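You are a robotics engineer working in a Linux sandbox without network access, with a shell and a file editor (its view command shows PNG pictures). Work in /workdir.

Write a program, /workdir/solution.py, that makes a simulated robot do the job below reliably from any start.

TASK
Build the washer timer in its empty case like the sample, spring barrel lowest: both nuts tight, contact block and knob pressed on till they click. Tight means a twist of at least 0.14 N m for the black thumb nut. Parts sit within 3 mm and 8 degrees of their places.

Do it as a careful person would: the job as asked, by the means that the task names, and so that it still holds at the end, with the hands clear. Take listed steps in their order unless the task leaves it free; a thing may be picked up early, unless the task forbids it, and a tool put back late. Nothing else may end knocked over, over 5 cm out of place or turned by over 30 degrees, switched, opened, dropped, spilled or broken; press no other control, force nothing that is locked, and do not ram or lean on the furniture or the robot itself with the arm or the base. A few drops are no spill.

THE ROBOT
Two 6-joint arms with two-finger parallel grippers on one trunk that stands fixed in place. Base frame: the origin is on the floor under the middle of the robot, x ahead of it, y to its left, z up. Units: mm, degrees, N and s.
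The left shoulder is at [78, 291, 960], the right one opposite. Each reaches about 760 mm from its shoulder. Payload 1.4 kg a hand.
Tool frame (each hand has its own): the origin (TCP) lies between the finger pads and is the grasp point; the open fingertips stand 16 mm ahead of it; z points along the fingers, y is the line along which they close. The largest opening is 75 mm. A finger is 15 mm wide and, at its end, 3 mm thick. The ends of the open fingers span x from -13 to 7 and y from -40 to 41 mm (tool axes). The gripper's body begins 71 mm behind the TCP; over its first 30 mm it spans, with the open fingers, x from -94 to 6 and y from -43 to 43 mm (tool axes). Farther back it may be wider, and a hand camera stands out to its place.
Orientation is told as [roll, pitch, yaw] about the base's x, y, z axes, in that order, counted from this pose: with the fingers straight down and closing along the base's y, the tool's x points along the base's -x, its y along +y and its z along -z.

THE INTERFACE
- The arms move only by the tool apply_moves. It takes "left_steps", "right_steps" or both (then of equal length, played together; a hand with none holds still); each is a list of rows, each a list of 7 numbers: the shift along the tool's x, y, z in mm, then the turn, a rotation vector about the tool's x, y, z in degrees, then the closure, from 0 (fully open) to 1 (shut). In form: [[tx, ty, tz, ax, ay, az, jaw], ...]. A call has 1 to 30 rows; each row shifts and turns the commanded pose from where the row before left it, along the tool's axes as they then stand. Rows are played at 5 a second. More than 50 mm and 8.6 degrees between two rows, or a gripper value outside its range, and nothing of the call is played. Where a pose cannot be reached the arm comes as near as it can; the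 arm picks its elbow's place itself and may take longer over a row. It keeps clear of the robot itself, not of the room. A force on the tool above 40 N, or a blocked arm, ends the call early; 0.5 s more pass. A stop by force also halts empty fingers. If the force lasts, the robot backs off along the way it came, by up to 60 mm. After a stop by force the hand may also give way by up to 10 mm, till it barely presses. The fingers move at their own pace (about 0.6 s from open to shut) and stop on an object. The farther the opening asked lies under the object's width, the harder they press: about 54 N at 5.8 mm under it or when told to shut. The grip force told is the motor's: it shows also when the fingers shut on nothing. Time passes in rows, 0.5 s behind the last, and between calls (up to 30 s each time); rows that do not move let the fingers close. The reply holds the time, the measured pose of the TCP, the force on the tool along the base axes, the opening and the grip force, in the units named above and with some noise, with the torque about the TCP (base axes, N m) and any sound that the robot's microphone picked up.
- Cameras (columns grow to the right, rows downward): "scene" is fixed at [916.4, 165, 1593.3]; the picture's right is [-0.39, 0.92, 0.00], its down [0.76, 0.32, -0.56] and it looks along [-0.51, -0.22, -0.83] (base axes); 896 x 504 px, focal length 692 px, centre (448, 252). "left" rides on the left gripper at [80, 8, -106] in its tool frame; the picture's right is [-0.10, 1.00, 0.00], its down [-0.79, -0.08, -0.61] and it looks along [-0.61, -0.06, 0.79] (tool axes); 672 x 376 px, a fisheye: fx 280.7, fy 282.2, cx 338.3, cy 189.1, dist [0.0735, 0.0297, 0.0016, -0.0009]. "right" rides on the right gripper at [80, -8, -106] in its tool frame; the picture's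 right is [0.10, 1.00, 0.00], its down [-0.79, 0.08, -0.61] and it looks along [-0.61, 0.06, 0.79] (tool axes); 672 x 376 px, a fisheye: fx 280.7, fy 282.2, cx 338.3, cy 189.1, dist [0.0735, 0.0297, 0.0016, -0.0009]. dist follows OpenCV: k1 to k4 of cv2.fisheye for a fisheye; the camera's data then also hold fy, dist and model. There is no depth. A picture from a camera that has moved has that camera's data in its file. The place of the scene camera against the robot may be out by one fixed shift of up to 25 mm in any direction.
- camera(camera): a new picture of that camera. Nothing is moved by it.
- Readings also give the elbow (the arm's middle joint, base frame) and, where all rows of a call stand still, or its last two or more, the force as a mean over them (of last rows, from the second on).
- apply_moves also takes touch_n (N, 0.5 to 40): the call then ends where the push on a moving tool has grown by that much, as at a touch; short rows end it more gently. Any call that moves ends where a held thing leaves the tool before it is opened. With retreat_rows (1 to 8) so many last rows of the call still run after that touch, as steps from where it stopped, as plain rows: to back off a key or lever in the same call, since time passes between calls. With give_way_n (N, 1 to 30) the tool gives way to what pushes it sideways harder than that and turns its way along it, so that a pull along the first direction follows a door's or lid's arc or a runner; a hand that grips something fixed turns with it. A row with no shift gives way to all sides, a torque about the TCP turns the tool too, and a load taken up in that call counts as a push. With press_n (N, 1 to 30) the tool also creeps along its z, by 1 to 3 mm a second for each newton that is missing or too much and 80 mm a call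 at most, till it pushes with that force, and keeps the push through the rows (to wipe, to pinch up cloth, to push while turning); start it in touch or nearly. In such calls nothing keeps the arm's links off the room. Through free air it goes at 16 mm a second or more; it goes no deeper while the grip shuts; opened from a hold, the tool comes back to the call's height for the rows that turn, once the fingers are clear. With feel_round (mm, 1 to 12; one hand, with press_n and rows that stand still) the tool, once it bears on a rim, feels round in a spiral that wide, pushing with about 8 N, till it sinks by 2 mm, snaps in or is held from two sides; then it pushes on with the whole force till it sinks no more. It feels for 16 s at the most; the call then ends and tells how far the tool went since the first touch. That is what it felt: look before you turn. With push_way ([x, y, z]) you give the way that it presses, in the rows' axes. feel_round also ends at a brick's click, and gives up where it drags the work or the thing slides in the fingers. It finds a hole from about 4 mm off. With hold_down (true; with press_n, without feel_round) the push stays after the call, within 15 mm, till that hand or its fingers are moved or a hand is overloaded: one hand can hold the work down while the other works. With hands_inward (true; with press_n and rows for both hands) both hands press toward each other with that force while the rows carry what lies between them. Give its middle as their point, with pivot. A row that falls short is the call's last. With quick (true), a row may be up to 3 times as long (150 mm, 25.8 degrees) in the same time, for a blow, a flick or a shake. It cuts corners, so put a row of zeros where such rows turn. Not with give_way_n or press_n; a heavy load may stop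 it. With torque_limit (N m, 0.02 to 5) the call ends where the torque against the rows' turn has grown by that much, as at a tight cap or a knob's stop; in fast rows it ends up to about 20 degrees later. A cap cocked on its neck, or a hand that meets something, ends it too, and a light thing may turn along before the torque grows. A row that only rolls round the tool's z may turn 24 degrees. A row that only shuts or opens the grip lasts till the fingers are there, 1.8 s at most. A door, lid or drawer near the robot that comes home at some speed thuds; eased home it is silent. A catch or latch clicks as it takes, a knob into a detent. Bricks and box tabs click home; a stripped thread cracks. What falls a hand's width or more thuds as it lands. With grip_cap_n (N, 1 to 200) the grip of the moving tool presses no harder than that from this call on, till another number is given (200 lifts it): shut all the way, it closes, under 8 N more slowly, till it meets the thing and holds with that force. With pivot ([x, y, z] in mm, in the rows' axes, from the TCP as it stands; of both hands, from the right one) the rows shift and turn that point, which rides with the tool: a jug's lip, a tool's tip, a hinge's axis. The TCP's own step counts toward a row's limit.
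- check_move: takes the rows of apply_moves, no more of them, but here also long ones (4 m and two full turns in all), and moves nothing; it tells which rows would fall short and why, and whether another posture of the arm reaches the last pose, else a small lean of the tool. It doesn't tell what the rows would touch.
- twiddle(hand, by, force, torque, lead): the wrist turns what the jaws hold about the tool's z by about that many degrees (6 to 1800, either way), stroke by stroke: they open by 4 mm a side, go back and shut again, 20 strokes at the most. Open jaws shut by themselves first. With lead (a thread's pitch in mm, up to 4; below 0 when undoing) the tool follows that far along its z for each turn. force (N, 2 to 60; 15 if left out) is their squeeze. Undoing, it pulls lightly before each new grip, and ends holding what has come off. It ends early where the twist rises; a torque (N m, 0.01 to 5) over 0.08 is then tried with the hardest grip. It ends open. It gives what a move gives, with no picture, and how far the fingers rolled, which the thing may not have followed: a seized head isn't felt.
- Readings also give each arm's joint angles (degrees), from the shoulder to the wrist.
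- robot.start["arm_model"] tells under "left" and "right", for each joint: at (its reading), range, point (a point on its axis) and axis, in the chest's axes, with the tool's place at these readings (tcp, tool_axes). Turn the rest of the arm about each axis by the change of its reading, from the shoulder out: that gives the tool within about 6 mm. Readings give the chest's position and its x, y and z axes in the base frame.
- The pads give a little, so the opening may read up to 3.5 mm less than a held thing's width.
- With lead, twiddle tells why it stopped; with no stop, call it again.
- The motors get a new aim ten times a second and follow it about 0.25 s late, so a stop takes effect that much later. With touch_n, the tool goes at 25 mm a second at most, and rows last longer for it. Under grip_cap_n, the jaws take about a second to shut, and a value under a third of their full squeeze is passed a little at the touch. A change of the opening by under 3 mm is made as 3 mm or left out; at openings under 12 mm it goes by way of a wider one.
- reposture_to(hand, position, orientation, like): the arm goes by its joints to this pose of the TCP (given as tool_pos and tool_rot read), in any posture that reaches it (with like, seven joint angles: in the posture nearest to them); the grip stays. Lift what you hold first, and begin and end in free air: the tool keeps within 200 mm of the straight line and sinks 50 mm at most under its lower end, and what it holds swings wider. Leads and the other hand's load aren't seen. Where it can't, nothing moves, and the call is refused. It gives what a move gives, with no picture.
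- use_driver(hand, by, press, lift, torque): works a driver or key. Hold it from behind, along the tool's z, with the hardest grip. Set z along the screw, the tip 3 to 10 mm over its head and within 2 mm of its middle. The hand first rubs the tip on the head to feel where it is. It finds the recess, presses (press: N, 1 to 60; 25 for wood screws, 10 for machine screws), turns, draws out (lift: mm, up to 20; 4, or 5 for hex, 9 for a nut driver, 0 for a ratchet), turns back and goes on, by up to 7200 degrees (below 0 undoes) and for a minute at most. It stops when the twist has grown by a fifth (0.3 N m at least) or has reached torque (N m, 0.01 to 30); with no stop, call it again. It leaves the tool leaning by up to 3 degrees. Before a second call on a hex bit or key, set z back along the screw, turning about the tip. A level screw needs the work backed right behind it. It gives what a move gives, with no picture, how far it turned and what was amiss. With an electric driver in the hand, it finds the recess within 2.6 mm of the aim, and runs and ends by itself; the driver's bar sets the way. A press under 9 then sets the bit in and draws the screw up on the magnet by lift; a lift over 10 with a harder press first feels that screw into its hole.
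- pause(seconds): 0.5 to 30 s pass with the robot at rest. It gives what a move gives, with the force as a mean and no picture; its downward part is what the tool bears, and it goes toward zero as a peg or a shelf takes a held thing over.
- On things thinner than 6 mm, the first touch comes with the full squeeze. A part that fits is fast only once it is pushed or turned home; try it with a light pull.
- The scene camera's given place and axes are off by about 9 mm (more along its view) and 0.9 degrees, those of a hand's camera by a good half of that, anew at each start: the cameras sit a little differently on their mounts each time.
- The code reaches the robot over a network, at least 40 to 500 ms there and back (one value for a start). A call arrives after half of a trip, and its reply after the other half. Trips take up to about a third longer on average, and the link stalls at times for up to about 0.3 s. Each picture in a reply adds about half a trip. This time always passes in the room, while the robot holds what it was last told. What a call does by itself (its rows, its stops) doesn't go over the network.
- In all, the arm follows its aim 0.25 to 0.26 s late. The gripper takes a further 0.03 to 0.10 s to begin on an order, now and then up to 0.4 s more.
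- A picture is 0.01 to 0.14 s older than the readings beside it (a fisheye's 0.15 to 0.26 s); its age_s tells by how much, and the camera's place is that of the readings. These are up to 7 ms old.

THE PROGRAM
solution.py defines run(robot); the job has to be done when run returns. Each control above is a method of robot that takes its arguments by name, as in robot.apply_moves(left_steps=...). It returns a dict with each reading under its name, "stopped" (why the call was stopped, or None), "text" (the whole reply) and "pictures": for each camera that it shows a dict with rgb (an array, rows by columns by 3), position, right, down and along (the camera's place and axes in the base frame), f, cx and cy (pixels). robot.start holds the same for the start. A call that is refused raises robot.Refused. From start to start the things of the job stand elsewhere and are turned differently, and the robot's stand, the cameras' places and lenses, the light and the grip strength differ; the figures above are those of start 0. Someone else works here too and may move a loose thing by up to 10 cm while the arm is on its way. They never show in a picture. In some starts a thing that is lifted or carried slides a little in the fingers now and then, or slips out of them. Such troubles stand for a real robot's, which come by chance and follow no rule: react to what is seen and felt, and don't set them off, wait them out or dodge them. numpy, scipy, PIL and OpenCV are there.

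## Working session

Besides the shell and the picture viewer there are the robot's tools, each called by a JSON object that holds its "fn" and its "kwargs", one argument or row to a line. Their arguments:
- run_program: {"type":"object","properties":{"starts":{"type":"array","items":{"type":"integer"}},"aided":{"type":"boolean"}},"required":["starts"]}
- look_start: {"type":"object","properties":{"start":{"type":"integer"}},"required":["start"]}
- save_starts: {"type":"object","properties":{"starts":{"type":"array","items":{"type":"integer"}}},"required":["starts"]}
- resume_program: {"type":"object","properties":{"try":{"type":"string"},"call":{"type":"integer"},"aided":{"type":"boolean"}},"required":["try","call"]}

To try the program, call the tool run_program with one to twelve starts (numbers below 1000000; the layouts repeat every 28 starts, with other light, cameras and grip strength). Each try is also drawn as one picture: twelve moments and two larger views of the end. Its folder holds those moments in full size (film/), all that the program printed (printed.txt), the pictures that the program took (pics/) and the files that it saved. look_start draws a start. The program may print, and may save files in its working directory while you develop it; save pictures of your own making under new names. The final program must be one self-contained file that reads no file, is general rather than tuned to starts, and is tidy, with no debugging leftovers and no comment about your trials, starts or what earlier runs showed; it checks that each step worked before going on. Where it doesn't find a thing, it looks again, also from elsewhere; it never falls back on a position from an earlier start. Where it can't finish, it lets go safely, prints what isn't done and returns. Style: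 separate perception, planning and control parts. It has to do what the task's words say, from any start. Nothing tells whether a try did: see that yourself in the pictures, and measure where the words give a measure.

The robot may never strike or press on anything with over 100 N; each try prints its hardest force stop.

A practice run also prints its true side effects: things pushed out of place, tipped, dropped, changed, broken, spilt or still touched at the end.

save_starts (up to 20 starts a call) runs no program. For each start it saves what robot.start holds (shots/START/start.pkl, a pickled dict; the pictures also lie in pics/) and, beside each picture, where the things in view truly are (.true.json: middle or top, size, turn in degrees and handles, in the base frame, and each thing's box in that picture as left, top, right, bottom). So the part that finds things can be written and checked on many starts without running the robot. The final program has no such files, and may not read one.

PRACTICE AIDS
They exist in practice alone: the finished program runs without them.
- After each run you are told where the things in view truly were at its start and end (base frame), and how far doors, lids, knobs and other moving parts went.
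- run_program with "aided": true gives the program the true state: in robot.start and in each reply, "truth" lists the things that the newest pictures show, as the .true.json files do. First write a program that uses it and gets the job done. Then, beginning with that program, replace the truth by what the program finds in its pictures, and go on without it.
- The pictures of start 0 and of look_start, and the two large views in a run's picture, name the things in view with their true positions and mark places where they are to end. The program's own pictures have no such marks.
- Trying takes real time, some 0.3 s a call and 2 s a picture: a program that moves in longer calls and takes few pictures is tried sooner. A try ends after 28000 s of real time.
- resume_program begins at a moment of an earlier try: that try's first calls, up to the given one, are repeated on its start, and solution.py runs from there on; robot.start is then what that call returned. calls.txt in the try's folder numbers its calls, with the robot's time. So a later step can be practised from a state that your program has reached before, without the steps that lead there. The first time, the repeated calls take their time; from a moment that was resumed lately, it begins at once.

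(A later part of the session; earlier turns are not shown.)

{"fn": "run_program", "kwargs": {
  "starts": [166,143,144,146,147,149,150,151,152,153,155,156],
  "aided": true
}}

```text
start 166: the program ran to its end; ended at 1106 s after 557 calls; force stops 0; side effects: none; picture: runs/034_start166/film.png
truly, at the start (base frame, mm): spring barrel middle [239.0, -242.0, 746.0], turned 13.0 degrees; white gear middle [364.0, -271.0, 745.0], turned -139.0 degrees; yellow gear middle [305.0, -249.0, 745.0], turned -156.0 degrees; blue gear middle [263.0, -109.0, 745.0], turned 94.0 degrees; brass gear middle [291.0, -14.0, 740.0], turned -32.0 degrees; switch cam middle [200.0, -311.0, 742.0], turned -107.0 degrees; timer top plate middle [238.0, -585.0, 750.0], turned -89.0 degrees; contact block middle [256.0, -319.0, 744.0], turned 91.0 degrees; black thumb nut middle [198.0, -81.0, 741.0], turned -99.0 degrees; black thumb nut middle [294.0, -495.0, 744.0], turned 137.0 degrees; timer knob middle [408.0, -193.0, 747.0], turned 9.0 degrees; block battery middle [509.0, -380.0, 744.0], turned 80.0 degrees; block battery middle [509.0, -440.0, 744.0], turned 100.0 degrees; soldering gun plug middle [468.0, 226.0, 773.0], turned -99.0 degrees; power strip switch middle [500.0, 220.0, 765.0], turned to 12.0 degrees (shut -12.0, open 12.0); fan cord middle [573.0, -187.0, 742.0]
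truly, at the end (base frame, mm): spring barrel middle [342.0, -368.0, 761.0], turned -36.0 degrees; white gear middle [350.0, -427.0, 762.0], turned 110.0 degrees; yellow gear middle [336.0, -407.0, 767.0], turned 114.0 degrees; blue gear middle [357.0, -393.0, 772.0], turned -76.0 degrees; brass gear middle [342.0, -368.0, 775.0], turned -143.0 degrees; switch cam middle [342.0, -368.0, 784.0], turned -115.0 degrees; timer top plate middle [342.0, -390.0, 793.0], turned -90.0 degrees; contact block middle [307.0, -368.0, 768.0], turned 90.0 degrees; black thumb nut middle [342.0, -330.0, 801.0], turned -122.0 degrees; black thumb nut middle [342.0, -450.0, 801.0], turned 107.0 degrees; timer knob middle [342.0, -368.0, 806.0], turned -39.0 degrees; block battery middle [509.0, -440.0, 744.0], turned 100.0 degrees; block battery middle [509.0, -380.0, 744.0], turned 80.0 degrees
truly, parts that move: power strip switch turns from -12 (shut) to 12 (open) degrees: 12 at the start, 12 to 12 on the way, 12 at the end
557 the timer is built

start 143: the program ran to its end; ended at 1360 s after 554 calls; force stops 0; side effects: none; picture: runs/034_start143/film.png
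truly, at the start (base frame, mm): spring barrel middle [515.0, 249.0, 746.0], turned 20.0 degrees; white gear middle [366.0, 320.0, 745.0], turned -45.0 degrees; yellow gear middle [262.0, 354.0, 742.0], turned -100.0 degrees; blue gear middle [429.0, 268.0, 745.0], turned -129.0 degrees; brass gear middle [328.0, 247.0, 743.0], turned -171.0 degrees; switch cam middle [422.0, 110.0, 742.0], turned 149.0 degrees; timer top plate middle [615.0, -72.0, 750.0], turned -44.0 degrees; contact block middle [310.0, 422.0, 741.0], turned -77.0 degrees; black thumb nut middle [449.0, 323.0, 744.0], turned 19.0 degrees; black thumb nut middle [535.0, 60.0, 744.0], turned 100.0 degrees; timer knob middle [402.0, 199.0, 747.0], turned -179.0 degrees; fan cord middle [572.0, 450.0, 742.0]; soldering gun plug middle [207.0, 667.0, 773.0], turned -54.0 degrees; power strip switch middle [233.0, 686.0, 765.0], turned to 12.0 degrees (shut -12.0, open 12.0); fan plug middle [514.0, 649.0, 769.0], turned -55.0 degrees; soldering gun cord middle [247.0, 712.0, 758.0]
truly, at the end (base frame, mm): spring barrel middle [537.0, 159.0, 761.0], turned 21.0 degrees; white gear middle [584.0, 122.0, 762.0], turned -54.0 degrees; yellow gear middle [562.0, 127.0, 767.0], turned -48.0 degrees; blue gear middle [565.0, 152.0, 772.0], turned -168.0 degrees; brass gear middle [538.0, 159.0, 775.0], turned 179.0 degrees; switch cam middle [537.0, 159.0, 784.0], turned 169.0 degrees; timer top plate middle [554.0, 143.0, 793.0], turned -45.0 degrees; contact block middle [513.0, 134.0, 768.0], turned 134.0 degrees; black thumb nut middle [506.0, 175.0, 805.0], turned -27.0 degrees; black thumb nut middle [595.0, 101.0, 801.0], turned -49.0 degrees; timer knob middle [402.0, 199.0, 747.0], turned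 -179.0 degrees; soldering gun plug middle [207.0, 667.0, 773.0], turned -54.0 degrees; power strip switch middle [233.0, 686.0, 765.0], turned to 12.0 degrees (shut -12.0, open 12.0); soldering gun cord middle [247.0, 712.0, 758.0]; power strip middle [271.0, 714.0, 748.0], turned -54.0 degrees; steel cap middle [436.0, 682.0, 743.0], turned -45.0 degrees
truly, parts that move: power strip switch turns from -12 (shut) to 12 (open) degrees: 12 at the start, 12 to 12 on the way, 12 at the end
553 the thumb nut is nowhere to be seen
554 not done: thumb nut, knob

start 144: the program ran to its end; ended at 1260 s after 607 calls; force stops 0; side effects: none; picture: runs/034_start144/film.png
truly, at the start (base frame, mm): spring barrel middle [388.0, 239.0, 746.0], turned -118.0 degrees; white gear middle [370.0, 305.0, 744.0], turned -122.0 degrees; yellow gear middle [524.0, 6.0, 745.0], turned 68.0 degrees; blue gear middle [375.0, 379.0, 742.0], turned -136.0 degrees; brass gear middle [501.0, 222.0, 743.0], turned 178.0 degrees; switch cam middle [297.0, 285.0, 739.0], turned -111.0 degrees; timer top plate middle [651.0, -105.0, 750.0], turned -45.0 degrees; contact block middle [423.0, 175.0, 744.0], turned 105.0 degrees; black thumb nut middle [414.0, 83.0, 744.0], turned 37.0 degrees; black thumb nut middle [649.0, 29.0, 744.0], turned 30.0 degrees; timer knob middle [483.0, 98.0, 747.0], turned 166.0 degrees; fan cord middle [607.0, 415.0, 742.0]; block battery middle [699.0, 233.0, 744.0], turned 125.0 degrees
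truly, at the end (base frame, mm): spring barrel middle [572.0, 123.0, 761.0], turned -128.0 degrees; white gear middle [620.0, 87.0, 762.0], turned -160.0 degrees; yellow gear middle [597.0, 91.0, 767.0], turned 78.0 degrees; blue gear middle [601.0, 117.0, 772.0], turned 173.0 degrees; brass gear middle [573.0, 123.0, 775.0], turned 167.0 degrees; switch cam middle [573.0, 123.0, 784.0], turned 169.0 degrees; timer top plate middle [589.0, 109.0, 793.0], turned -45.0 degrees; contact block middle [548.0, 99.0, 768.0], turned 135.0 degrees; black thumb nut middle [631.0, 65.0, 801.0], turned -39.0 degrees; black thumb nut middle [546.0, 150.0, 801.0], turned -18.0 degrees; timer knob middle [573.0, 123.0, 806.0], turned 165.0 degrees; soldering gun plug middle [242.0, 632.0, 773.0], turned -54.0 degrees; power strip switch middle [268.0, 650.0, 765.0], turned to 12.0 degrees (shut -12.0, open 12.0); soldering gun cord middle [282.0, 677.0, 758.0]; power strip middle [307.0, 679.0, 748.0], turned -54.0 degrees; steel cap middle [472.0, 647.0, 743.0], turned -45.0 degrees
truly, parts that move: power strip switch turns from -12 (shut) to 12 (open) degrees: 12 at the start, 12 to 12 on the way, 12 at the end
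607 the timer is built

start 146: the program ran to its end; ended at 1637 s after 741 calls; force stops 0; side effects: none; picture: runs/034_start146/film.png
truly, at the start (base frame, mm): spring barrel middle [530.0, 150.0, 746.0], turned -41.0 degrees; white gear middle [357.0, 283.0, 742.0], turned 148.0 degrees; yellow gear middle [442.0, 94.0, 745.0], turned -115.0 degrees; blue gear middle [353.0, 88.0, 745.0], turned 24.0 degrees; brass gear middle [476.0, 213.0, 743.0], turned -46.0 degrees; switch cam middle [477.0, 53.0, 742.0], turned 53.0 degrees; timer top plate middle [651.0, -176.0, 750.0], turned -45.0 degrees; contact block middle [533.0, -23.0, 744.0], turned 102.0 degrees; black thumb nut middle [466.0, -20.0, 744.0], turned 173.0 degrees; black thumb nut middle [619.0, 103.0, 744.0], turned 70.0 degrees; timer knob middle [344.0, 198.0, 747.0], turned -34.0 degrees; fan cord middle [607.0, 344.0, 742.0]
truly, at the end (base frame, mm): spring barrel middle [573.0, 52.0, 761.0], turned -50.0 degrees; white gear middle [620.0, 17.0, 762.0], turned 67.0 degrees; yellow gear middle [597.0, 21.0, 767.0], turned -155.0 degrees; blue gear middle [602.0, 46.0, 772.0], turned 35.0 degrees; brass gear middle [573.0, 53.0, 775.0], turned -119.0 degrees; switch cam middle [573.0, 53.0, 784.0], turned 43.0 degrees; timer top plate middle [589.0, 38.0, 793.0], turned -45.0 degrees; contact block middle [548.0, 28.0, 768.0], turned 135.0 degrees; black thumb nut middle [631.0, -5.0, 801.0], turned 110.0 degrees; black thumb nut middle [546.0, 79.0, 801.0], turned 32.0 degrees; timer knob middle [573.0, 53.0, 806.0], turned -26.0 degrees
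truly, parts that move: power strip switch turns from -12 (shut) to 12 (open) degrees: 12 at the start, 12 to 12 on the way, 12 at the end
135 the left arm did not get where it was sent
207 the contact block lies elsewhere
741 the timer is built

start 147: the program ran to its end; ended at 1359 s after 594 calls; force stops 0; side effects: none; picture: runs/034_start147/film.png
truly, at the start (base frame, mm): spring barrel middle [435.0, 160.0, 746.0], turned 128.0 degrees; white gear middle [236.0, 182.0, 744.0], turned -64.0 degrees; yellow gear middle [344.0, 129.0, 745.0], turned -73.0 degrees; blue gear middle [204.0, 285.0, 742.0], turned -76.0 degrees; brass gear middle [382.0, 203.0, 743.0], turned -113.0 degrees; switch cam middle [312.0, 301.0, 739.0], turned -51.0 degrees; timer top plate middle [581.0, -176.0, 750.0], turned -45.0 degrees; contact block middle [443.0, 6.0, 744.0], turned 63.0 degrees; black thumb nut middle [521.0, -90.0, 744.0], turned -157.0 degrees; black thumb nut middle [306.0, 66.0, 744.0], turned -148.0 degrees; timer knob middle [373.0, 55.0, 747.0], turned 144.0 degrees; fan cord middle [537.0, 344.0, 742.0]; block battery middle [628.0, 162.0, 744.0], turned 125.0 degrees
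truly, at the end (base frame, mm): spring barrel middle [502.0, 52.0, 761.0], turned 129.0 degrees; white gear middle [549.0, 16.0, 762.0], turned -31.0 degrees; yellow gear middle [526.0, 20.0, 767.0], turned -59.0 degrees; blue gear middle [531.0, 45.0, 772.0], turned -5.0 degrees; brass gear middle [502.0, 52.0, 775.0], turned -123.0 degrees; switch cam middle [502.0, 53.0, 784.0], turned -121.0 degrees; timer top plate middle [518.0, 36.0, 793.0], turned -45.0 degrees; contact block middle [477.0, 28.0, 768.0], turned 135.0 degrees; black thumb nut middle [475.0, 79.0, 801.0], turned -35.0 degrees; black thumb nut middle [560.0, -6.0, 801.0], turned 52.0 degrees; timer knob middle [502.0, 52.0, 806.0], turned 102.0 degrees; soldering gun plug middle [171.0, 561.0, 773.0], turned -54.0 degrees; power strip switch middle [198.0, 579.0, 765.0], turned to 12.0 degrees (shut -12.0, open 12.0); soldering gun cord middle [212.0, 606.0, 758.0]; power strip middle [236.0, 608.0, 748.0], turned -54.0 degrees; steel wire middle [387.0, 669.0, 782.0], turned -45.0 degrees
truly, parts that move: power strip switch turns from -12 (shut) to 12 (open) degrees: 12 at the start, 12 to 12 on the way, 12 at the end
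594 the timer is built

start 149: the program ran to its end; ended at 1125 s after 536 calls; force stops 0; side effects: none; picture: runs/034_start149/film.png
truly, at the start (base frame, mm): spring barrel middle [271.0, 276.0, 743.0], turned -57.0 degrees; white gear middle [334.0, 355.0, 742.0], turned 19.0 degrees; yellow gear middle [632.0, 96.0, 745.0], turned -54.0 degrees; blue gear middle [407.0, 52.0, 745.0], turned -157.0 degrees; brass gear middle [473.0, 158.0, 743.0], turned -38.0 degrees; switch cam middle [355.0, 276.0, 742.0], turned -67.0 degrees; timer top plate middle [613.0, -141.0, 750.0], turned -41.0 degrees; contact block middle [297.0, 115.0, 744.0], turned -24.0 degrees; black thumb nut middle [373.0, 226.0, 744.0], turned 156.0 degrees; black thumb nut middle [450.0, 219.0, 744.0], turned -69.0 degrees; timer knob middle [368.0, 138.0, 747.0], turned -174.0 degrees; fan cord middle [572.0, 379.0, 742.0]; block battery middle [663.0, 197.0, 744.0], turned 125.0 degrees; soldering gun plug middle [207.0, 596.0, 773.0], turned -54.0 degrees; power strip switch middle [233.0, 615.0, 765.0], turned to 12.0 degrees (shut -12.0, open 12.0); fan plug middle [514.0, 578.0, 769.0], turned -55.0 degrees
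truly, at the end (base frame, mm): spring barrel middle [538.0, 88.0, 761.0], turned 24.0 degrees; white gear middle [584.0, 52.0, 762.0], turned 19.0 degrees; yellow gear middle [562.0, 56.0, 767.0], turned -81.0 degrees; blue gear middle [566.0, 80.0, 772.0], turned -166.0 degrees; brass gear middle [538.0, 88.0, 775.0], turned -50.0 degrees; switch cam middle [537.0, 88.0, 784.0], turned -87.0 degrees; timer top plate middle [553.0, 73.0, 793.0], turned -45.0 degrees; contact block middle [513.0, 63.0, 768.0], turned 135.0 degrees; black thumb nut middle [511.0, 115.0, 801.0], turned 100.0 degrees; black thumb nut middle [595.0, 30.0, 801.0], turned -175.0 degrees; timer knob middle [537.0, 88.0, 806.0], turned 158.0 degrees; soldering gun plug middle [207.0, 596.0, 773.0], turned -54.0 degrees; power strip switch middle [233.0, 615.0, 765.0], turned to 12.0 degrees (shut -12.0, open 12.0); soldering gun cord middle [247.0, 642.0, 758.0]; power strip middle [272.0, 643.0, 748.0], turned -54.0 degrees; steel cap middle [437.0, 611.0, 743.0], turned -45.0 degrees
truly, parts that move: power strip switch turns from -12 (shut) to 12 (open) degrees: 12 at the start, 12 to 12 on the way, 12 at the end
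536 the timer is built

start 150: the program ran to its end; ended at 1048 s after 536 calls; force stops 0; side effects: none; picture: runs/034_start150/film.png
truly, at the start (base frame, mm): spring barrel middle [541.0, -182.0, 746.0], turned 84.0 degrees; white gear middle [271.0, 125.0, 742.0], turned -124.0 degrees; yellow gear middle [409.0, 137.0, 745.0], turned -98.0 degrees; blue gear middle [343.0, 86.0, 745.0], turned 11.0 degrees; brass gear middle [401.0, 15.0, 743.0], turned 47.0 degrees; switch cam middle [441.0, -37.0, 742.0], turned 93.0 degrees; timer top plate middle [616.0, -282.0, 750.0], turned -45.0 degrees; contact block middle [514.0, 72.0, 744.0], turned -36.0 degrees; black thumb nut middle [303.0, 21.0, 744.0], turned 116.0 degrees; black thumb nut middle [355.0, -23.0, 744.0], turned 34.0 degrees; timer knob middle [582.0, 5.0, 747.0], turned 121.0 degrees; fan cord middle [572.0, 238.0, 742.0]; soldering gun plug middle [207.0, 455.0, 773.0], turned -54.0 degrees
truly, at the end (base frame, mm): white gear middle [584.0, -89.0, 762.0], turned 113.0 degrees; yellow gear middle [561.0, -85.0, 767.0], turned -157.0 degrees; blue gear middle [566.0, -60.0, 772.0], turned 32.0 degrees; brass gear middle [537.0, -53.0, 775.0], turned 40.0 degrees; switch cam middle [538.0, -53.0, 784.0], turned 142.0 degrees; timer top plate middle [553.0, -69.0, 793.0], turned -46.0 degrees; contact block middle [513.0, -78.0, 768.0], turned 134.0 degrees; black thumb nut middle [511.0, -27.0, 801.0], turned -173.0 degrees; black thumb nut middle [595.0, -111.0, 801.0], turned 120.0 degrees; timer knob middle [537.0, -54.0, 806.0], turned 158.0 degrees; soldering gun plug middle [207.0, 455.0, 773.0], turned -54.0 degrees; power strip switch middle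 [233.0, 474.0, 765.0], turned to 12.0 degrees (shut -12.0, open 12.0); soldering gun cord middle [247.0, 500.0, 758.0]; power strip middle [271.0, 502.0, 748.0], turned -54.0 degrees; red analogue probe middle [387.0, 576.0, 784.0], turned -116.0 degrees; red multimeter probe middle [215.0, 661.0, 739.0], turned 115.0 degrees
truly, parts that move: power strip switch turns from -12 (shut) to 12 (open) degrees: 12 at the start, 12 to 12 on the way, 12 at the end
198 the right hand finds no place to look from
536 the timer is built

start 151: the program ran to its end; ended at 450 s after 179 calls; force stops 0; side effects: none; picture: runs/034_start151/film.png
truly, at the start (base frame, mm): spring barrel middle [224.0, 64.0, 746.0], turned 83.0 degrees; white gear middle [397.0, 91.0, 745.0], turned 21.0 degrees; yellow gear middle [352.0, 35.0, 745.0], turned -157.0 degrees; blue gear middle [301.0, 95.0, 745.0], turned 83.0 degrees; brass gear middle [356.0, 186.0, 743.0], turned -59.0 degrees; switch cam middle [202.0, 255.0, 739.0], turned 146.0 degrees; timer top plate middle [545.0, -211.0, 750.0], turned -45.0 degrees; contact block middle [243.0, 186.0, 743.0], turned -23.0 degrees; black thumb nut middle [357.0, -46.0, 744.0], turned 86.0 degrees; black thumb nut middle [259.0, 135.0, 744.0], turned -67.0 degrees; timer knob middle [267.0, 261.0, 744.0], turned 61.0 degrees; fan cord middle [501.0, 308.0, 742.0]; block battery middle [593.0, 126.0, 744.0], turned 125.0 degrees; block battery middle [636.0, 84.0, 744.0], turned 145.0 degrees; fan plug middle [443.0, 507.0, 769.0], turned -55.0 degrees; cartridge fuse middle [656.0, 190.0, 741.0], turned -45.0 degrees
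truly, at the end (base frame, mm): spring barrel middle [467.0, 17.0, 761.0], turned -31.0 degrees; white gear middle [514.0, -19.0, 762.0], turned 2.0 degrees; yellow gear middle [491.0, -15.0, 767.0], turned 163.0 degrees; blue gear middle [495.0, 10.0, 772.0], turned 35.0 degrees; brass gear middle [466.0, 17.0, 775.0], turned -79.0 degrees; switch cam middle [202.0, 255.0, 739.0], turned 146.0 degrees; timer top plate middle [545.0, -211.0, 750.0], turned -45.0 degrees; contact block middle [243.0, 186.0, 743.0], turned -23.0 degrees; black thumb nut middle [357.0, -46.0, 744.0], turned 86.0 degrees; black thumb nut middle [259.0, 135.0, 744.0], turned -67.0 degrees; timer knob middle [267.0, 261.0, 744.0], turned 61.0 degrees; soldering gun plug middle [136.0, 526.0, 773.0], turned -54.0 degrees; power strip switch middle [162.0, 544.0, 765.0], turned to 12.0 degrees (shut -12.0, open 12.0); soldering gun cord middle [177.0, 571.0, 758.0]; power strip middle [201.0, 573.0, 748.0], turned -54.0 degrees; thermostat middle [407.0, 569.0, 790.0], turned -10.0 degrees
truly, parts that move: power strip switch turns from -12 (shut) to 12 (open) degrees: 12 at the start, 12 to 12 on the way, 12 at the end
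152 no hand can take the switch cam
154 no hand can take the switch cam
156 no hand can take the switch cam
158 no hand can take the switch cam
160 no hand can take the switch cam
162 no hand can take the switch cam
164 no hand can take the switch cam
166 no hand can take the switch cam
168 no hand can take the switch cam
170 no hand can take the switch cam
172 no hand can take the switch cam
174 no hand can take the switch cam
176 no hand can take the switch cam
178 no hand can take the switch cam
179 not done: switch cam, contact block, top plate, thumb nut, thumb nut, knob

start 152: the program ran to its end; ended at 1560 s after 724 calls; force stops 2, the hardest at 40 N; side effects: none; picture: runs/034_start152/film.png
truly, at the start (base frame, mm): spring barrel middle [441.0, -122.0, 746.0], turned 80.0 degrees; white gear middle [315.0, 229.0, 742.0], turned -18.0 degrees; yellow gear middle [317.0, 143.0, 742.0], turned -147.0 degrees; blue gear middle [525.0, -206.0, 745.0], turned 69.0 degrees; brass gear middle [584.0, 14.0, 743.0], turned 171.0 degrees; switch cam middle [340.0, 29.0, 742.0], turned 0.0 degrees; timer top plate middle [616.0, -282.0, 750.0], turned -45.0 degrees; contact block middle [432.0, -49.0, 744.0], turned 130.0 degrees; black thumb nut middle [545.0, -281.0, 744.0], turned -159.0 degrees; black thumb nut middle [276.0, 72.0, 742.0], turned -65.0 degrees; timer knob middle [387.0, -12.0, 747.0], turned -154.0 degrees; fan cord middle [572.0, 238.0, 742.0]; soldering gun plug middle [207.0, 455.0, 773.0], turned -54.0 degrees
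truly, at the end (base frame, mm): spring barrel middle [538.0, -53.0, 761.0], turned 101.0 degrees; white gear middle [585.0, -89.0, 762.0], turned -129.0 degrees; yellow gear middle [562.0, -85.0, 767.0], turned 132.0 degrees; blue gear middle [566.0, -60.0, 772.0], turned 130.0 degrees; brass gear middle [537.0, -53.0, 775.0], turned 142.0 degrees; switch cam middle [538.0, -54.0, 784.0], turned -19.0 degrees; timer top plate middle [553.0, -68.0, 793.0], turned -45.0 degrees; contact block middle [513.0, -78.0, 768.0], turned 135.0 degrees; black thumb nut middle [595.0, -111.0, 801.0], turned 157.0 degrees; black thumb nut middle [511.0, -27.0, 801.0], turned 56.0 degrees; timer knob middle [537.0, -54.0, 806.0], turned -125.0 degrees; soldering gun plug middle [207.0, 455.0, 773.0], turned -54.0 degrees; power strip switch middle [233.0, 474.0, 765.0], turned to 12.0 degrees (shut -12.0, open 12.0); soldering gun cord middle [247.0, 500.0, 758.0]; power strip middle [271.0, 502.0, 748.0], turned -54.0 degrees; black analogue probe middle [335.0, 659.0, 784.0], turned 167.0 degrees
truly, parts that move: power strip switch turns from -12 (shut) to 12 (open) degrees: 12 at the start, 12 to 12 on the way, 12 at the end
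162 the fingers do not get round the brass gear
292 the right hand finds no place to look from
476 the thumb nut is not where it was seen
527 the right hand finds no place to look from
724 the timer is built

start 153: the program ran to its end; ended at 1190 s after 601 calls; force stops 0; side effects: none; picture: runs/034_start153/film.png
truly, at the start (base frame, mm): spring barrel middle [291.0, 323.0, 743.0], turned -121.0 degrees; white gear middle [461.0, 29.0, 745.0], turned 143.0 degrees; yellow gear middle [298.0, 235.0, 744.0], turned -16.0 degrees; blue gear middle [355.0, 359.0, 742.0], turned 119.0 degrees; brass gear middle [440.0, 208.0, 743.0], turned 29.0 degrees; switch cam middle [471.0, 127.0, 742.0], turned -46.0 degrees; timer top plate middle [616.0, -140.0, 750.0], turned -45.0 degrees; contact block middle [418.0, 108.0, 744.0], turned -67.0 degrees; black thumb nut middle [364.0, 82.0, 744.0], turned -141.0 degrees; black thumb nut middle [512.0, -93.0, 744.0], turned 85.0 degrees; timer knob middle [497.0, 167.0, 747.0], turned 51.0 degrees; fan cord middle [572.0, 379.0, 742.0]; block battery middle [663.0, 197.0, 744.0], turned 125.0 degrees; soldering gun plug middle [207.0, 597.0, 773.0], turned -54.0 degrees; power strip switch middle [233.0, 615.0, 765.0], turned to 12.0 degrees (shut -12.0, open 12.0); fan plug middle [514.0, 578.0, 769.0], turned -55.0 degrees
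truly, at the end (base frame, mm): spring barrel middle [538.0, 88.0, 761.0], turned 158.0 degrees; white gear middle [585.0, 52.0, 762.0], turned 133.0 degrees; yellow gear middle [562.0, 56.0, 767.0], turned -88.0 degrees; blue gear middle [566.0, 81.0, 772.0], turned 62.0 degrees; brass gear middle [537.0, 88.0, 775.0], turned 20.0 degrees; switch cam middle [537.0, 87.0, 784.0], turned -27.0 degrees; timer top plate middle [553.0, 73.0, 793.0], turned -45.0 degrees; contact block middle [513.0, 63.0, 768.0], turned 136.0 degrees; black thumb nut middle [510.0, 115.0, 801.0], turned 157.0 degrees; black thumb nut middle [595.0, 30.0, 801.0], turned -55.0 degrees; timer knob middle [537.0, 88.0, 806.0], turned 30.0 degrees; soldering gun plug middle [207.0, 597.0, 773.0], turned -54.0 degrees; power strip switch middle [233.0, 615.0, 765.0], turned to 12.0 degrees (shut -12.0, open 12.0); soldering gun cord middle [247.0, 642.0, 758.0]; power strip middle [271.0, 644.0, 748.0], turned -54.0 degrees; red analogue probe middle [387.0, 718.0, 784.0], turned -116.0 degrees
truly, parts that move: power strip switch turns from -12 (shut) to 12 (open) degrees: 12 at the start, 12 to 12 on the way, 12 at the end
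601 the timer is built

start 155: the program ran to its end; ended at 1155 s after 537 calls; force stops 0; side effects: none; picture: runs/034_start155/film.png
truly, at the start (base frame, mm): spring barrel middle [560.0, 25.0, 746.0], turned 140.0 degrees; white gear middle [534.0, 248.0, 742.0], turned 70.0 degrees; yellow gear middle [475.0, 266.0, 742.0], turned 84.0 degrees; blue gear middle [411.0, 115.0, 745.0], turned 43.0 degrees; brass gear middle [488.0, 155.0, 743.0], turned -170.0 degrees; switch cam middle [423.0, -28.0, 742.0], turned 175.0 degrees; timer top plate middle [386.0, -285.0, 750.0], turned -90.0 degrees; contact block middle [440.0, 25.0, 744.0], turned -125.0 degrees; black thumb nut middle [505.0, 53.0, 744.0], turned 108.0 degrees; black thumb nut middle [376.0, -132.0, 744.0], turned 94.0 degrees; timer knob middle [338.0, -5.0, 747.0], turned 49.0 degrees; soldering gun plug middle [618.0, 525.0, 773.0], turned -99.0 degrees; power strip switch middle [650.0, 520.0, 765.0], turned to 12.0 degrees (shut -12.0, open 12.0)
truly, at the end (base frame, mm): spring barrel middle [492.0, -68.0, 761.0], turned 110.0 degrees; white gear middle [500.0, -127.0, 762.0], turned 15.0 degrees; yellow gear middle [486.0, -107.0, 767.0], turned 44.0 degrees; blue gear middle [508.0, -93.0, 772.0], turned 31.0 degrees; brass gear middle [492.0, -68.0, 775.0], turned 158.0 degrees; switch cam middle [492.0, -68.0, 784.0], turned 124.0 degrees; timer top plate middle [491.0, -89.0, 793.0], turned -90.0 degrees; contact block middle [457.0, -68.0, 768.0], turned 90.0 degrees; black thumb nut middle [492.0, -150.0, 801.0], turned 26.0 degrees; black thumb nut middle [492.0, -30.0, 801.0], turned 25.0 degrees; timer knob middle [492.0, -68.0, 806.0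], turned 37.0 degrees
truly, parts that move: power strip switch turns from -12 (shut) to 12 (open) degrees: 12 at the start, 12 to 12 on the way, 12 at the end
537 the timer is built

start 156: the program ran to its end; ended at 1210 s after 548 calls; force stops 0; side effects: none; picture: runs/034_start156/film.png
truly, at the start (base frame, mm): spring barrel middle [538.0, 52.0, 746.0], turned 32.0 degrees; white gear middle [334.0, 171.0, 745.0], turned 63.0 degrees; yellow gear middle [537.0, -81.0, 745.0], turned -43.0 degrees; blue gear middle [242.0, 278.0, 742.0], turned 79.0 degrees; brass gear middle [381.0, 60.0, 743.0], turned -13.0 degrees; switch cam middle [460.0, -84.0, 742.0], turned -119.0 degrees; timer top plate middle [545.0, -211.0, 750.0], turned -45.0 degrees; contact block middle [207.0, 184.0, 741.0], turned -28.0 degrees; black thumb nut middle [423.0, -44.0, 744.0], turned -11.0 degrees; black thumb nut middle [342.0, -39.0, 744.0], turned 14.0 degrees; timer knob middle [296.0, 131.0, 747.0], turned -74.0 degrees; fan cord middle [501.0, 309.0, 742.0]; block battery middle [593.0, 127.0, 744.0], turned 125.0 degrees; block battery middle [636.0, 84.0, 744.0], turned 145.0 degrees; cartridge fuse middle [656.0, 190.0, 741.0], turned -45.0 degrees
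truly, at the end (base frame, mm): white gear middle [514.0, -19.0, 762.0], turned 113.0 degrees; yellow gear middle [491.0, -15.0, 767.0], turned -38.0 degrees; blue gear middle [495.0, 10.0, 772.0], turned 98.0 degrees; brass gear middle [466.0, 17.0, 775.0], turned 26.0 degrees; switch cam middle [467.0, 17.0, 784.0], turned -129.0 degrees; timer top plate middle [482.0, 3.0, 793.0], turned -45.0 degrees; contact block middle [442.0, -8.0, 768.0], turned 136.0 degrees; black thumb nut middle [440.0, 44.0, 801.0], turned 17.0 degrees; black thumb nut middle [525.0, -41.0, 801.0], turned -100.0 degrees; timer knob middle [467.0, 17.0, 806.0], turned -62.0 degrees; soldering gun plug middle [136.0, 526.0, 773.0], turned -54.0 degrees; power strip switch middle [162.0, 544.0, 765.0], turned to 12.0 degrees (shut -12.0, open 12.0); soldering gun cord middle [176.0, 571.0, 758.0]; power strip middle [201.0, 573.0, 748.0], turned -54.0 degrees; red analogue probe middle [316.0, 647.0, 784.0], turned -116.0 degrees; steel wire middle [351.0, 634.0, 782.0], turned -45.0 degrees
truly, parts that move: power strip switch turns from -12 (shut) to 12 (open) degrees: 12 at the start, 12 to 12 on the way, 12 at the end
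548 the timer is built
```

```bash
cd /workdir && grep -n "checkpoint thumb" runs/034_start143/notes.txt; awk -F'|' '$1>=385 && $1<=470' runs/034_start143/notes.txt | grep -v "cam [0-9r]" | cut -c1-170 | head -70; grep -E "==|>>|survey|checkpoint" runs/034_start151/notes.txt | cut -c1-330 | head -16
```

```text
253:250|567 checkpoint thumb nut
337:411|876 checkpoint thumb nut
387|835   stroke [2.2 -3.4 -0.9] 18.5 [-1.0 -3.0 -0.8] at -118 M [0.04, 0.29, 0.13] 57.3 0.13
390|839      cam surprised 0.56/639 s116
391|839      cam surprised 0.56/644 s435
391|839   check 0.86/91 height -0.3 lean 0 ray 0.47 0.9 0.9 0.1 0.1 0.1
394|847   stroke [-0.3 1.3 -1.8] 18.5 [-1.0 -2.6 -0.9] at -117 M [0.15, 0.09, 0.5] 57.4 0.5
395|849   !! left hand out of reach, approached as far as the arm can: row 1 (row 1: the arm can't take that pose from this posture; short by 0.0 mm and 3.0 degrees)
400|858   stroke [-0.3 1.8 -0.6] 18.5 [-0.6 0.2 0.0] at -77 M [0.06, 0.03, 0.38] 57.0 0.38
403|864   deepen 2.5
406|869   stroke [0.7 1.3 -1.5] 18.5 [-0.7 0.4 -0.5] at -77 M [0.05, 0.0, 0.36] 57.0 0.36
409|872      cam surprised 0.47/657 s404
410|872   check 0.83/87 height -0.2 lean 0 ray 0.46 0.8 0.8 0.2 0.1 0.1
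411|876 checkpoint thumb nut
411|876 == thumb nut left 3 [53.0 201.0 0.0] 10/-50 [0.0 60.0 56.7] 10/-60 12.0
413|881    sight 0.47 [1.0 0.0 0.0]
413|881    stance 0.48 lean 0
413|881    fit 0.70/95 sink 0.4 [-0.0 -0.3 0.0] [54.0 200.7 0.0] lean 0 ray -0.85
415|884    fit 0.63/100 sink 0.3 [0.4 0.4 0.5] [54.0 200.7 0.0] lean 0 ray -0.78
416|887   deepen 1.5
418|888    fit 0.53/99 sink 0.3 [-0.6 0.5 0.5] [53.9 200.9 0.0] lean 0 ray -0.74
418|888   at grip: ahead -0.5 aside -3.2 deep 0.8 open 52
420|893   shut 19.9 53.6
423|898      steady 0.02 slid 0.22
423|898    held 0.22/60 [0.1 -0.0 4.0 -0.0 -0.4 0.0]
425|900      steady 0.11 slid 0.12
425|900    held 0.11/60 [-0.2 -0.0 -0.1 0.0 -0.0 -0.0]
425|900   hover [0.5 4.1 4.3 0.8 -0.2 0.4]
428|905      steady 0.17 slid 0.18
428|905    held 0.17/60 [-0.3 0.0 -0.2 0.0 -0.0 0.0]
428|905   peck [0.2 -2.4 -2.9 -1.1 -0.3 -0.3] [0.1 0.1 0.0]
431|910   check 0.08/96 height -0.2 lean 0 ray 0.85 0.1 0.1 0.1 0.0 0.0
433|913   check 0.06/100 height 0.1 lean 0 ray 0.71 0.1 0.1 0.0 0.0 0.0
449|950 survey thumb? knob[-67.0 147.0 0.0]0.54
453|985   check 0.06/100 height 0.3 lean 0 ray 0.70 0.1 0.0 0.0 0.0 0.0
469|1022 survey thumb? knob[-68.0 148.0 0.0]0.54
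5|12 checkpoint spring barrel
34|86 survey sprin[-139.0 228.0 0.0]0.68 white[4.0 124.0 0.0]0.76 yello[-68.0 117.0 0.0]0.75 blue [-63.0 195.0 0.0]0.61 brass[41.0 221.0 0.0]0.68 switc[-20.0 381.0 -3.0]0.63 conta[-26.0 306.0 3.0]0.37 top p[-107.0 -195.0 10.0]0.51 thumb[-123.0 55.0 0.0]0.62 thumb[-65.0 253.0 0.0]0.58 knob[27.0 330.0 -3.0]0.28
35|121 == spring barrel left 6 [-139.0 228.0 0.0] -20/-80 [0.0 22.0 15.0] -20/170 12.0
61|169 checkpoint white gear
61|169 == white gear left 7 [4.0 124.0 0.0] 40/-70 [8.1 -36.5 16.9] 40/-90 12.0
89|216 checkpoint yellow gear
90|224 == yellow gear right 4 [-68.0 117.0 0.0] 15/0 [-5.5 -17.5 21.9] 15/-40 12.0
111|257 checkpoint blue gear
112|265 == blue gear left 5 [-63.0 195.0 0.0] 25/-100 [15.3 -3.0 26.9] 25/-150 12.0
131|300 checkpoint brass gear
131|300 == brass gear left 3 [41.0 221.0 0.0] 10/-50 [0.0 22.0 31.8] 10/-70 12.0
150|334 checkpoint switch cam
152|343 >> no hand can take the switch cam
154|351 >> no hand can take the switch cam
156|360 >> no hand can take the switch cam
158|367 >> no hand can take the switch cam
```

```bash
cd /workdir && cat dev/st.py; grep -E "==|>>|!!" runs/034_start152/notes.txt runs/034_start146/notes.txt | cut -c10-190
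```

```text
"""load a saved job state"""
exec(open('/workdir/dev/plans.py').read().split("if __name__")[0])
def state(run,n=None):
    fs=sorted(glob.glob(f'/workdir/runs/{run}/state_*.pkl'),key=lambda f:int(f.split('_')[-1][:-4])); f=fs[-1] if n is None else [f for f in fs if int(f.split('_')[-1][:-4])<=n][-1]
    class U(pickle.Unpickler):
        def persistent_load(s,k): return None if k[0]=='robot' else globals()[k[1]]
    job,n=U(open(f,'rb')).load(); fresh=timer_parts()
    for p,q in zip(job.world.parts,fresh): q.pose,q.done,q.mounted,q.score=p.pose,p.done,p.mounted,0
    job.world.parts=fresh
    return job
def show(u): return None if u is None else ('PULL',u.side,desc(u.hook),round(float(np.degrees(np.arcsin(u.hook[2,1])))),u.way.round(),round(u.cost,1)) if isinstance(u,Pull) else (u.side,u.room,desc(u.start@u.grip),desc(u.end@u.grip),u.grip[:2,3].round(),'seat' if u.final else u.end[:2,3],round(u.cost,1))
start152/notes.txt:34|80 == spring barrel right 3 [-117.0 41.0 0.0] 20/-10 [0.0 22.0 15.0] 20/10 12.0
start152/notes.txt:54|141 == white gear right 9 [39.0 382.0 -3.0] 40/20 [8.1 -36.5 16.9] 40/-90 12.0
start152/notes.txt:77|185 == yellow gear right 4 [-21.0 320.0 -3.0] 20/20 [-5.5 -17.5 21.9] 20/-60 12.0
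start152/notes.txt:95|218 == blue gear right 5 [-117.0 -77.0 0.0] 30/-30 [15.3 -3.0 26.9] 30/30 12.0
start152/notes.txt:125|263 == brass gear right 7 [79.0 37.0 -3.0] 30/-10 [10.0 230.0 0.0] 30/10 12.0
start152/notes.txt:146|296   !! stopped in row 8 (right hand): the force on the tool passed its limit at 40 N (the readings are from after the stop); the commanded pose is now the m
start152/notes.txt:156|308   !! stopped in row 8 (right hand): the force on the tool passed its limit at 40 N (the readings are from after the stop); the commanded pose is now the m
start152/notes.txt:162|314 >> the fingers do not get round the brass gear
start152/notes.txt:168|332 == brass gear left 8 [83.0 36.6 -3.0] 30/-70 [-20.0 140.0 0.0] 30/-80 12.0
start152/notes.txt:185|369 == brass gear right 3 [-20.9 146.0 0.0] 20/0 [0.0 22.0 31.8] 20/-20 12.0
start152/notes.txt:207|406 == switch cam right 3 [-84.0 221.0 0.0] 15/10 [0.0 22.0 41.7] 15/-10 12.0
start152/notes.txt:228|443 == contact block right 14 [-86.9 100.0 6.0] 10/90 [-142.6 84.8 6.0] 10/10 12.0
start152/notes.txt:243|489 == contact block right 11 [-141.5 84.3 6.0] -30/-80 [-140.0 20.0 1.3] 48/-20 12.0
start152/notes.txt:258|532 == contact block right 4 [-142.5 22.1 0.0] 10/-20 [-35.0 22.0 15.0] 10/0 12.0
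start152/notes.txt:281|573   !! heard: snap
start152/notes.txt:292|600 >> the right hand finds no place to look from
start152/notes.txt:302|618 == top plate right 5 [-107.1 -194.7 10.0] 30/-90 [0.0 0.0 52.7] 30/-90 12.0
start152/notes.txt:330|678 == thumb nut right 4 [-156.0 -146.0 0.0] 25/-40 [0.0 -60.0 56.7] 25/-20 12.0
start152/notes.txt:474|953 == thumb nut right 3 [-97.0 301.0 -3.0] 15/40 [0.0 60.0 56.7] 15/-10 12.0
start152/notes.txt:476|958 >> the thumb nut is not where it was seen
start152/notes.txt:527|1133 >> the right hand finds no place to look from
start152/notes.txt:558|1226 == thumb nut right 6 [-96.0 297.0 -3.0] 10/40 [-40.0 210.0 0.0] 10/10 12.0
start152/notes.txt:576|1269 == thumb nut right 3 [-39.0 208.7 0.0] 15/10 [0.0 60.0 56.7] 15/-10 12.0
start152/notes.txt:701|1518 == knob right 4 [-78.0 159.0 0.0] 20/0 [0.0 22.0 58.8] 20/30 12.0
start152/notes.txt:719|1549   !! heard: snap
start152/notes.txt:724|1560 >> the timer is built
start146/notes.txt:35|117 == spring barrel left 4 [38.0 121.0 0.0] 25/-60 [0.0 22.0 15.0] 25/-70 12.0
start146/notes.txt:55|152 == white gear left 8 [7.0 339.0 -3.0] 40/0 [8.1 -36.5 16.9] 40/-90 12.0
start146/notes.txt:84|204 == yellow gear left 6 [-64.0 144.0 0.0] 35/-70 [-5.5 -17.5 21.9] 35/-110 12.0
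start146/notes.txt:102|237 == blue gear left 6 [-130.0 202.0 0.0] 30/-80 [15.3 -3.0 26.9] 30/-70 12.0
start146/notes.txt:125|279 == brass gear left 4 [45.0 204.0 0.0] 25/-60 [0.0 22.0 31.8] 25/-70 12.0
start146/notes.txt:135|299   !! stopped in row 7 (left hand): the held thing left the tool; the commanded pose is now the measured one
start146/notes.txt:135|299 >> the left arm did not get where it was sent
start146/notes.txt:156|374 == brass gear left 4 [48.0 173.0 0.0] 25/-20 [0.0 22.0 31.8] 25/-100 12.0
start146/notes.txt:176|410 == switch cam left 4 [-68.0 91.0 0.0] 25/-60 [0.0 22.0 41.7] 25/-70 12.0
start146/notes.txt:196|445 == contact block PULL left 9 [-94.9 3.5 6.0] 30/-90 [0.0 84.0 0.0]
start146/notes.txt:207|497 >> the contact block lies elsewhere
start146/notes.txt:210|504 == contact block left 19 [-91.2 68.9 6.0] -5/168 [-28.5 189.6 6.0] -5/40 12.0
start146/notes.txt:226|555 == contact block left 14 [-28.2 192.2 6.0] -30/-140 [-140.0 -30.0 1.3] 48/-80 12.0
start146/notes.txt:244|612 == contact block right 8 [-138.0 -27.6 0.0] 25/-80 [-35.0 22.0 15.0] 25/0 12.0
start146/notes.txt:274|669   !! heard: snap
start146/notes.txt:298|751 == thumb nut PULL left 11 [68.0 25.0 0.0] 35/-80 [0.0 84.0 0.0]
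start146/notes.txt:310|789 == top plate right 9 [-107.1 -193.7 10.0] 30/-75 [-40.0 180.0 0.0] 30/-15 12.0
start146/notes.txt:329|831 == top plate left 4 [-43.0 178.9 0.0] 30/-30 [0.0 0.0 52.7] 30/-90 12.0
start146/notes.txt:349|875 == thumb nut right 6 [-127.0 47.0 0.0] 40/-10 [0.0 -60.0 56.7] 40/-20 12.0
start146/notes.txt:581|1302 == thumb nut left 3 [67.3 101.0 0.0] 15/-100 [0.0 60.0 56.7] 15/-70 12.0
start146/notes.txt:703|1560 == knob left 8 [-58.0 287.0 0.0] 10/-60 [-40.0 180.0 0.0] 10/-70 12.0
start146/notes.txt:718|1594 == knob left 5 [-41.9 180.6 0.0] 25/-69 [0.0 22.0 58.8] 25/-50 12.0
start146/notes.txt:736|1625   !! heard: snap
start146/notes.txt:741|1637 >> the timer is built
```

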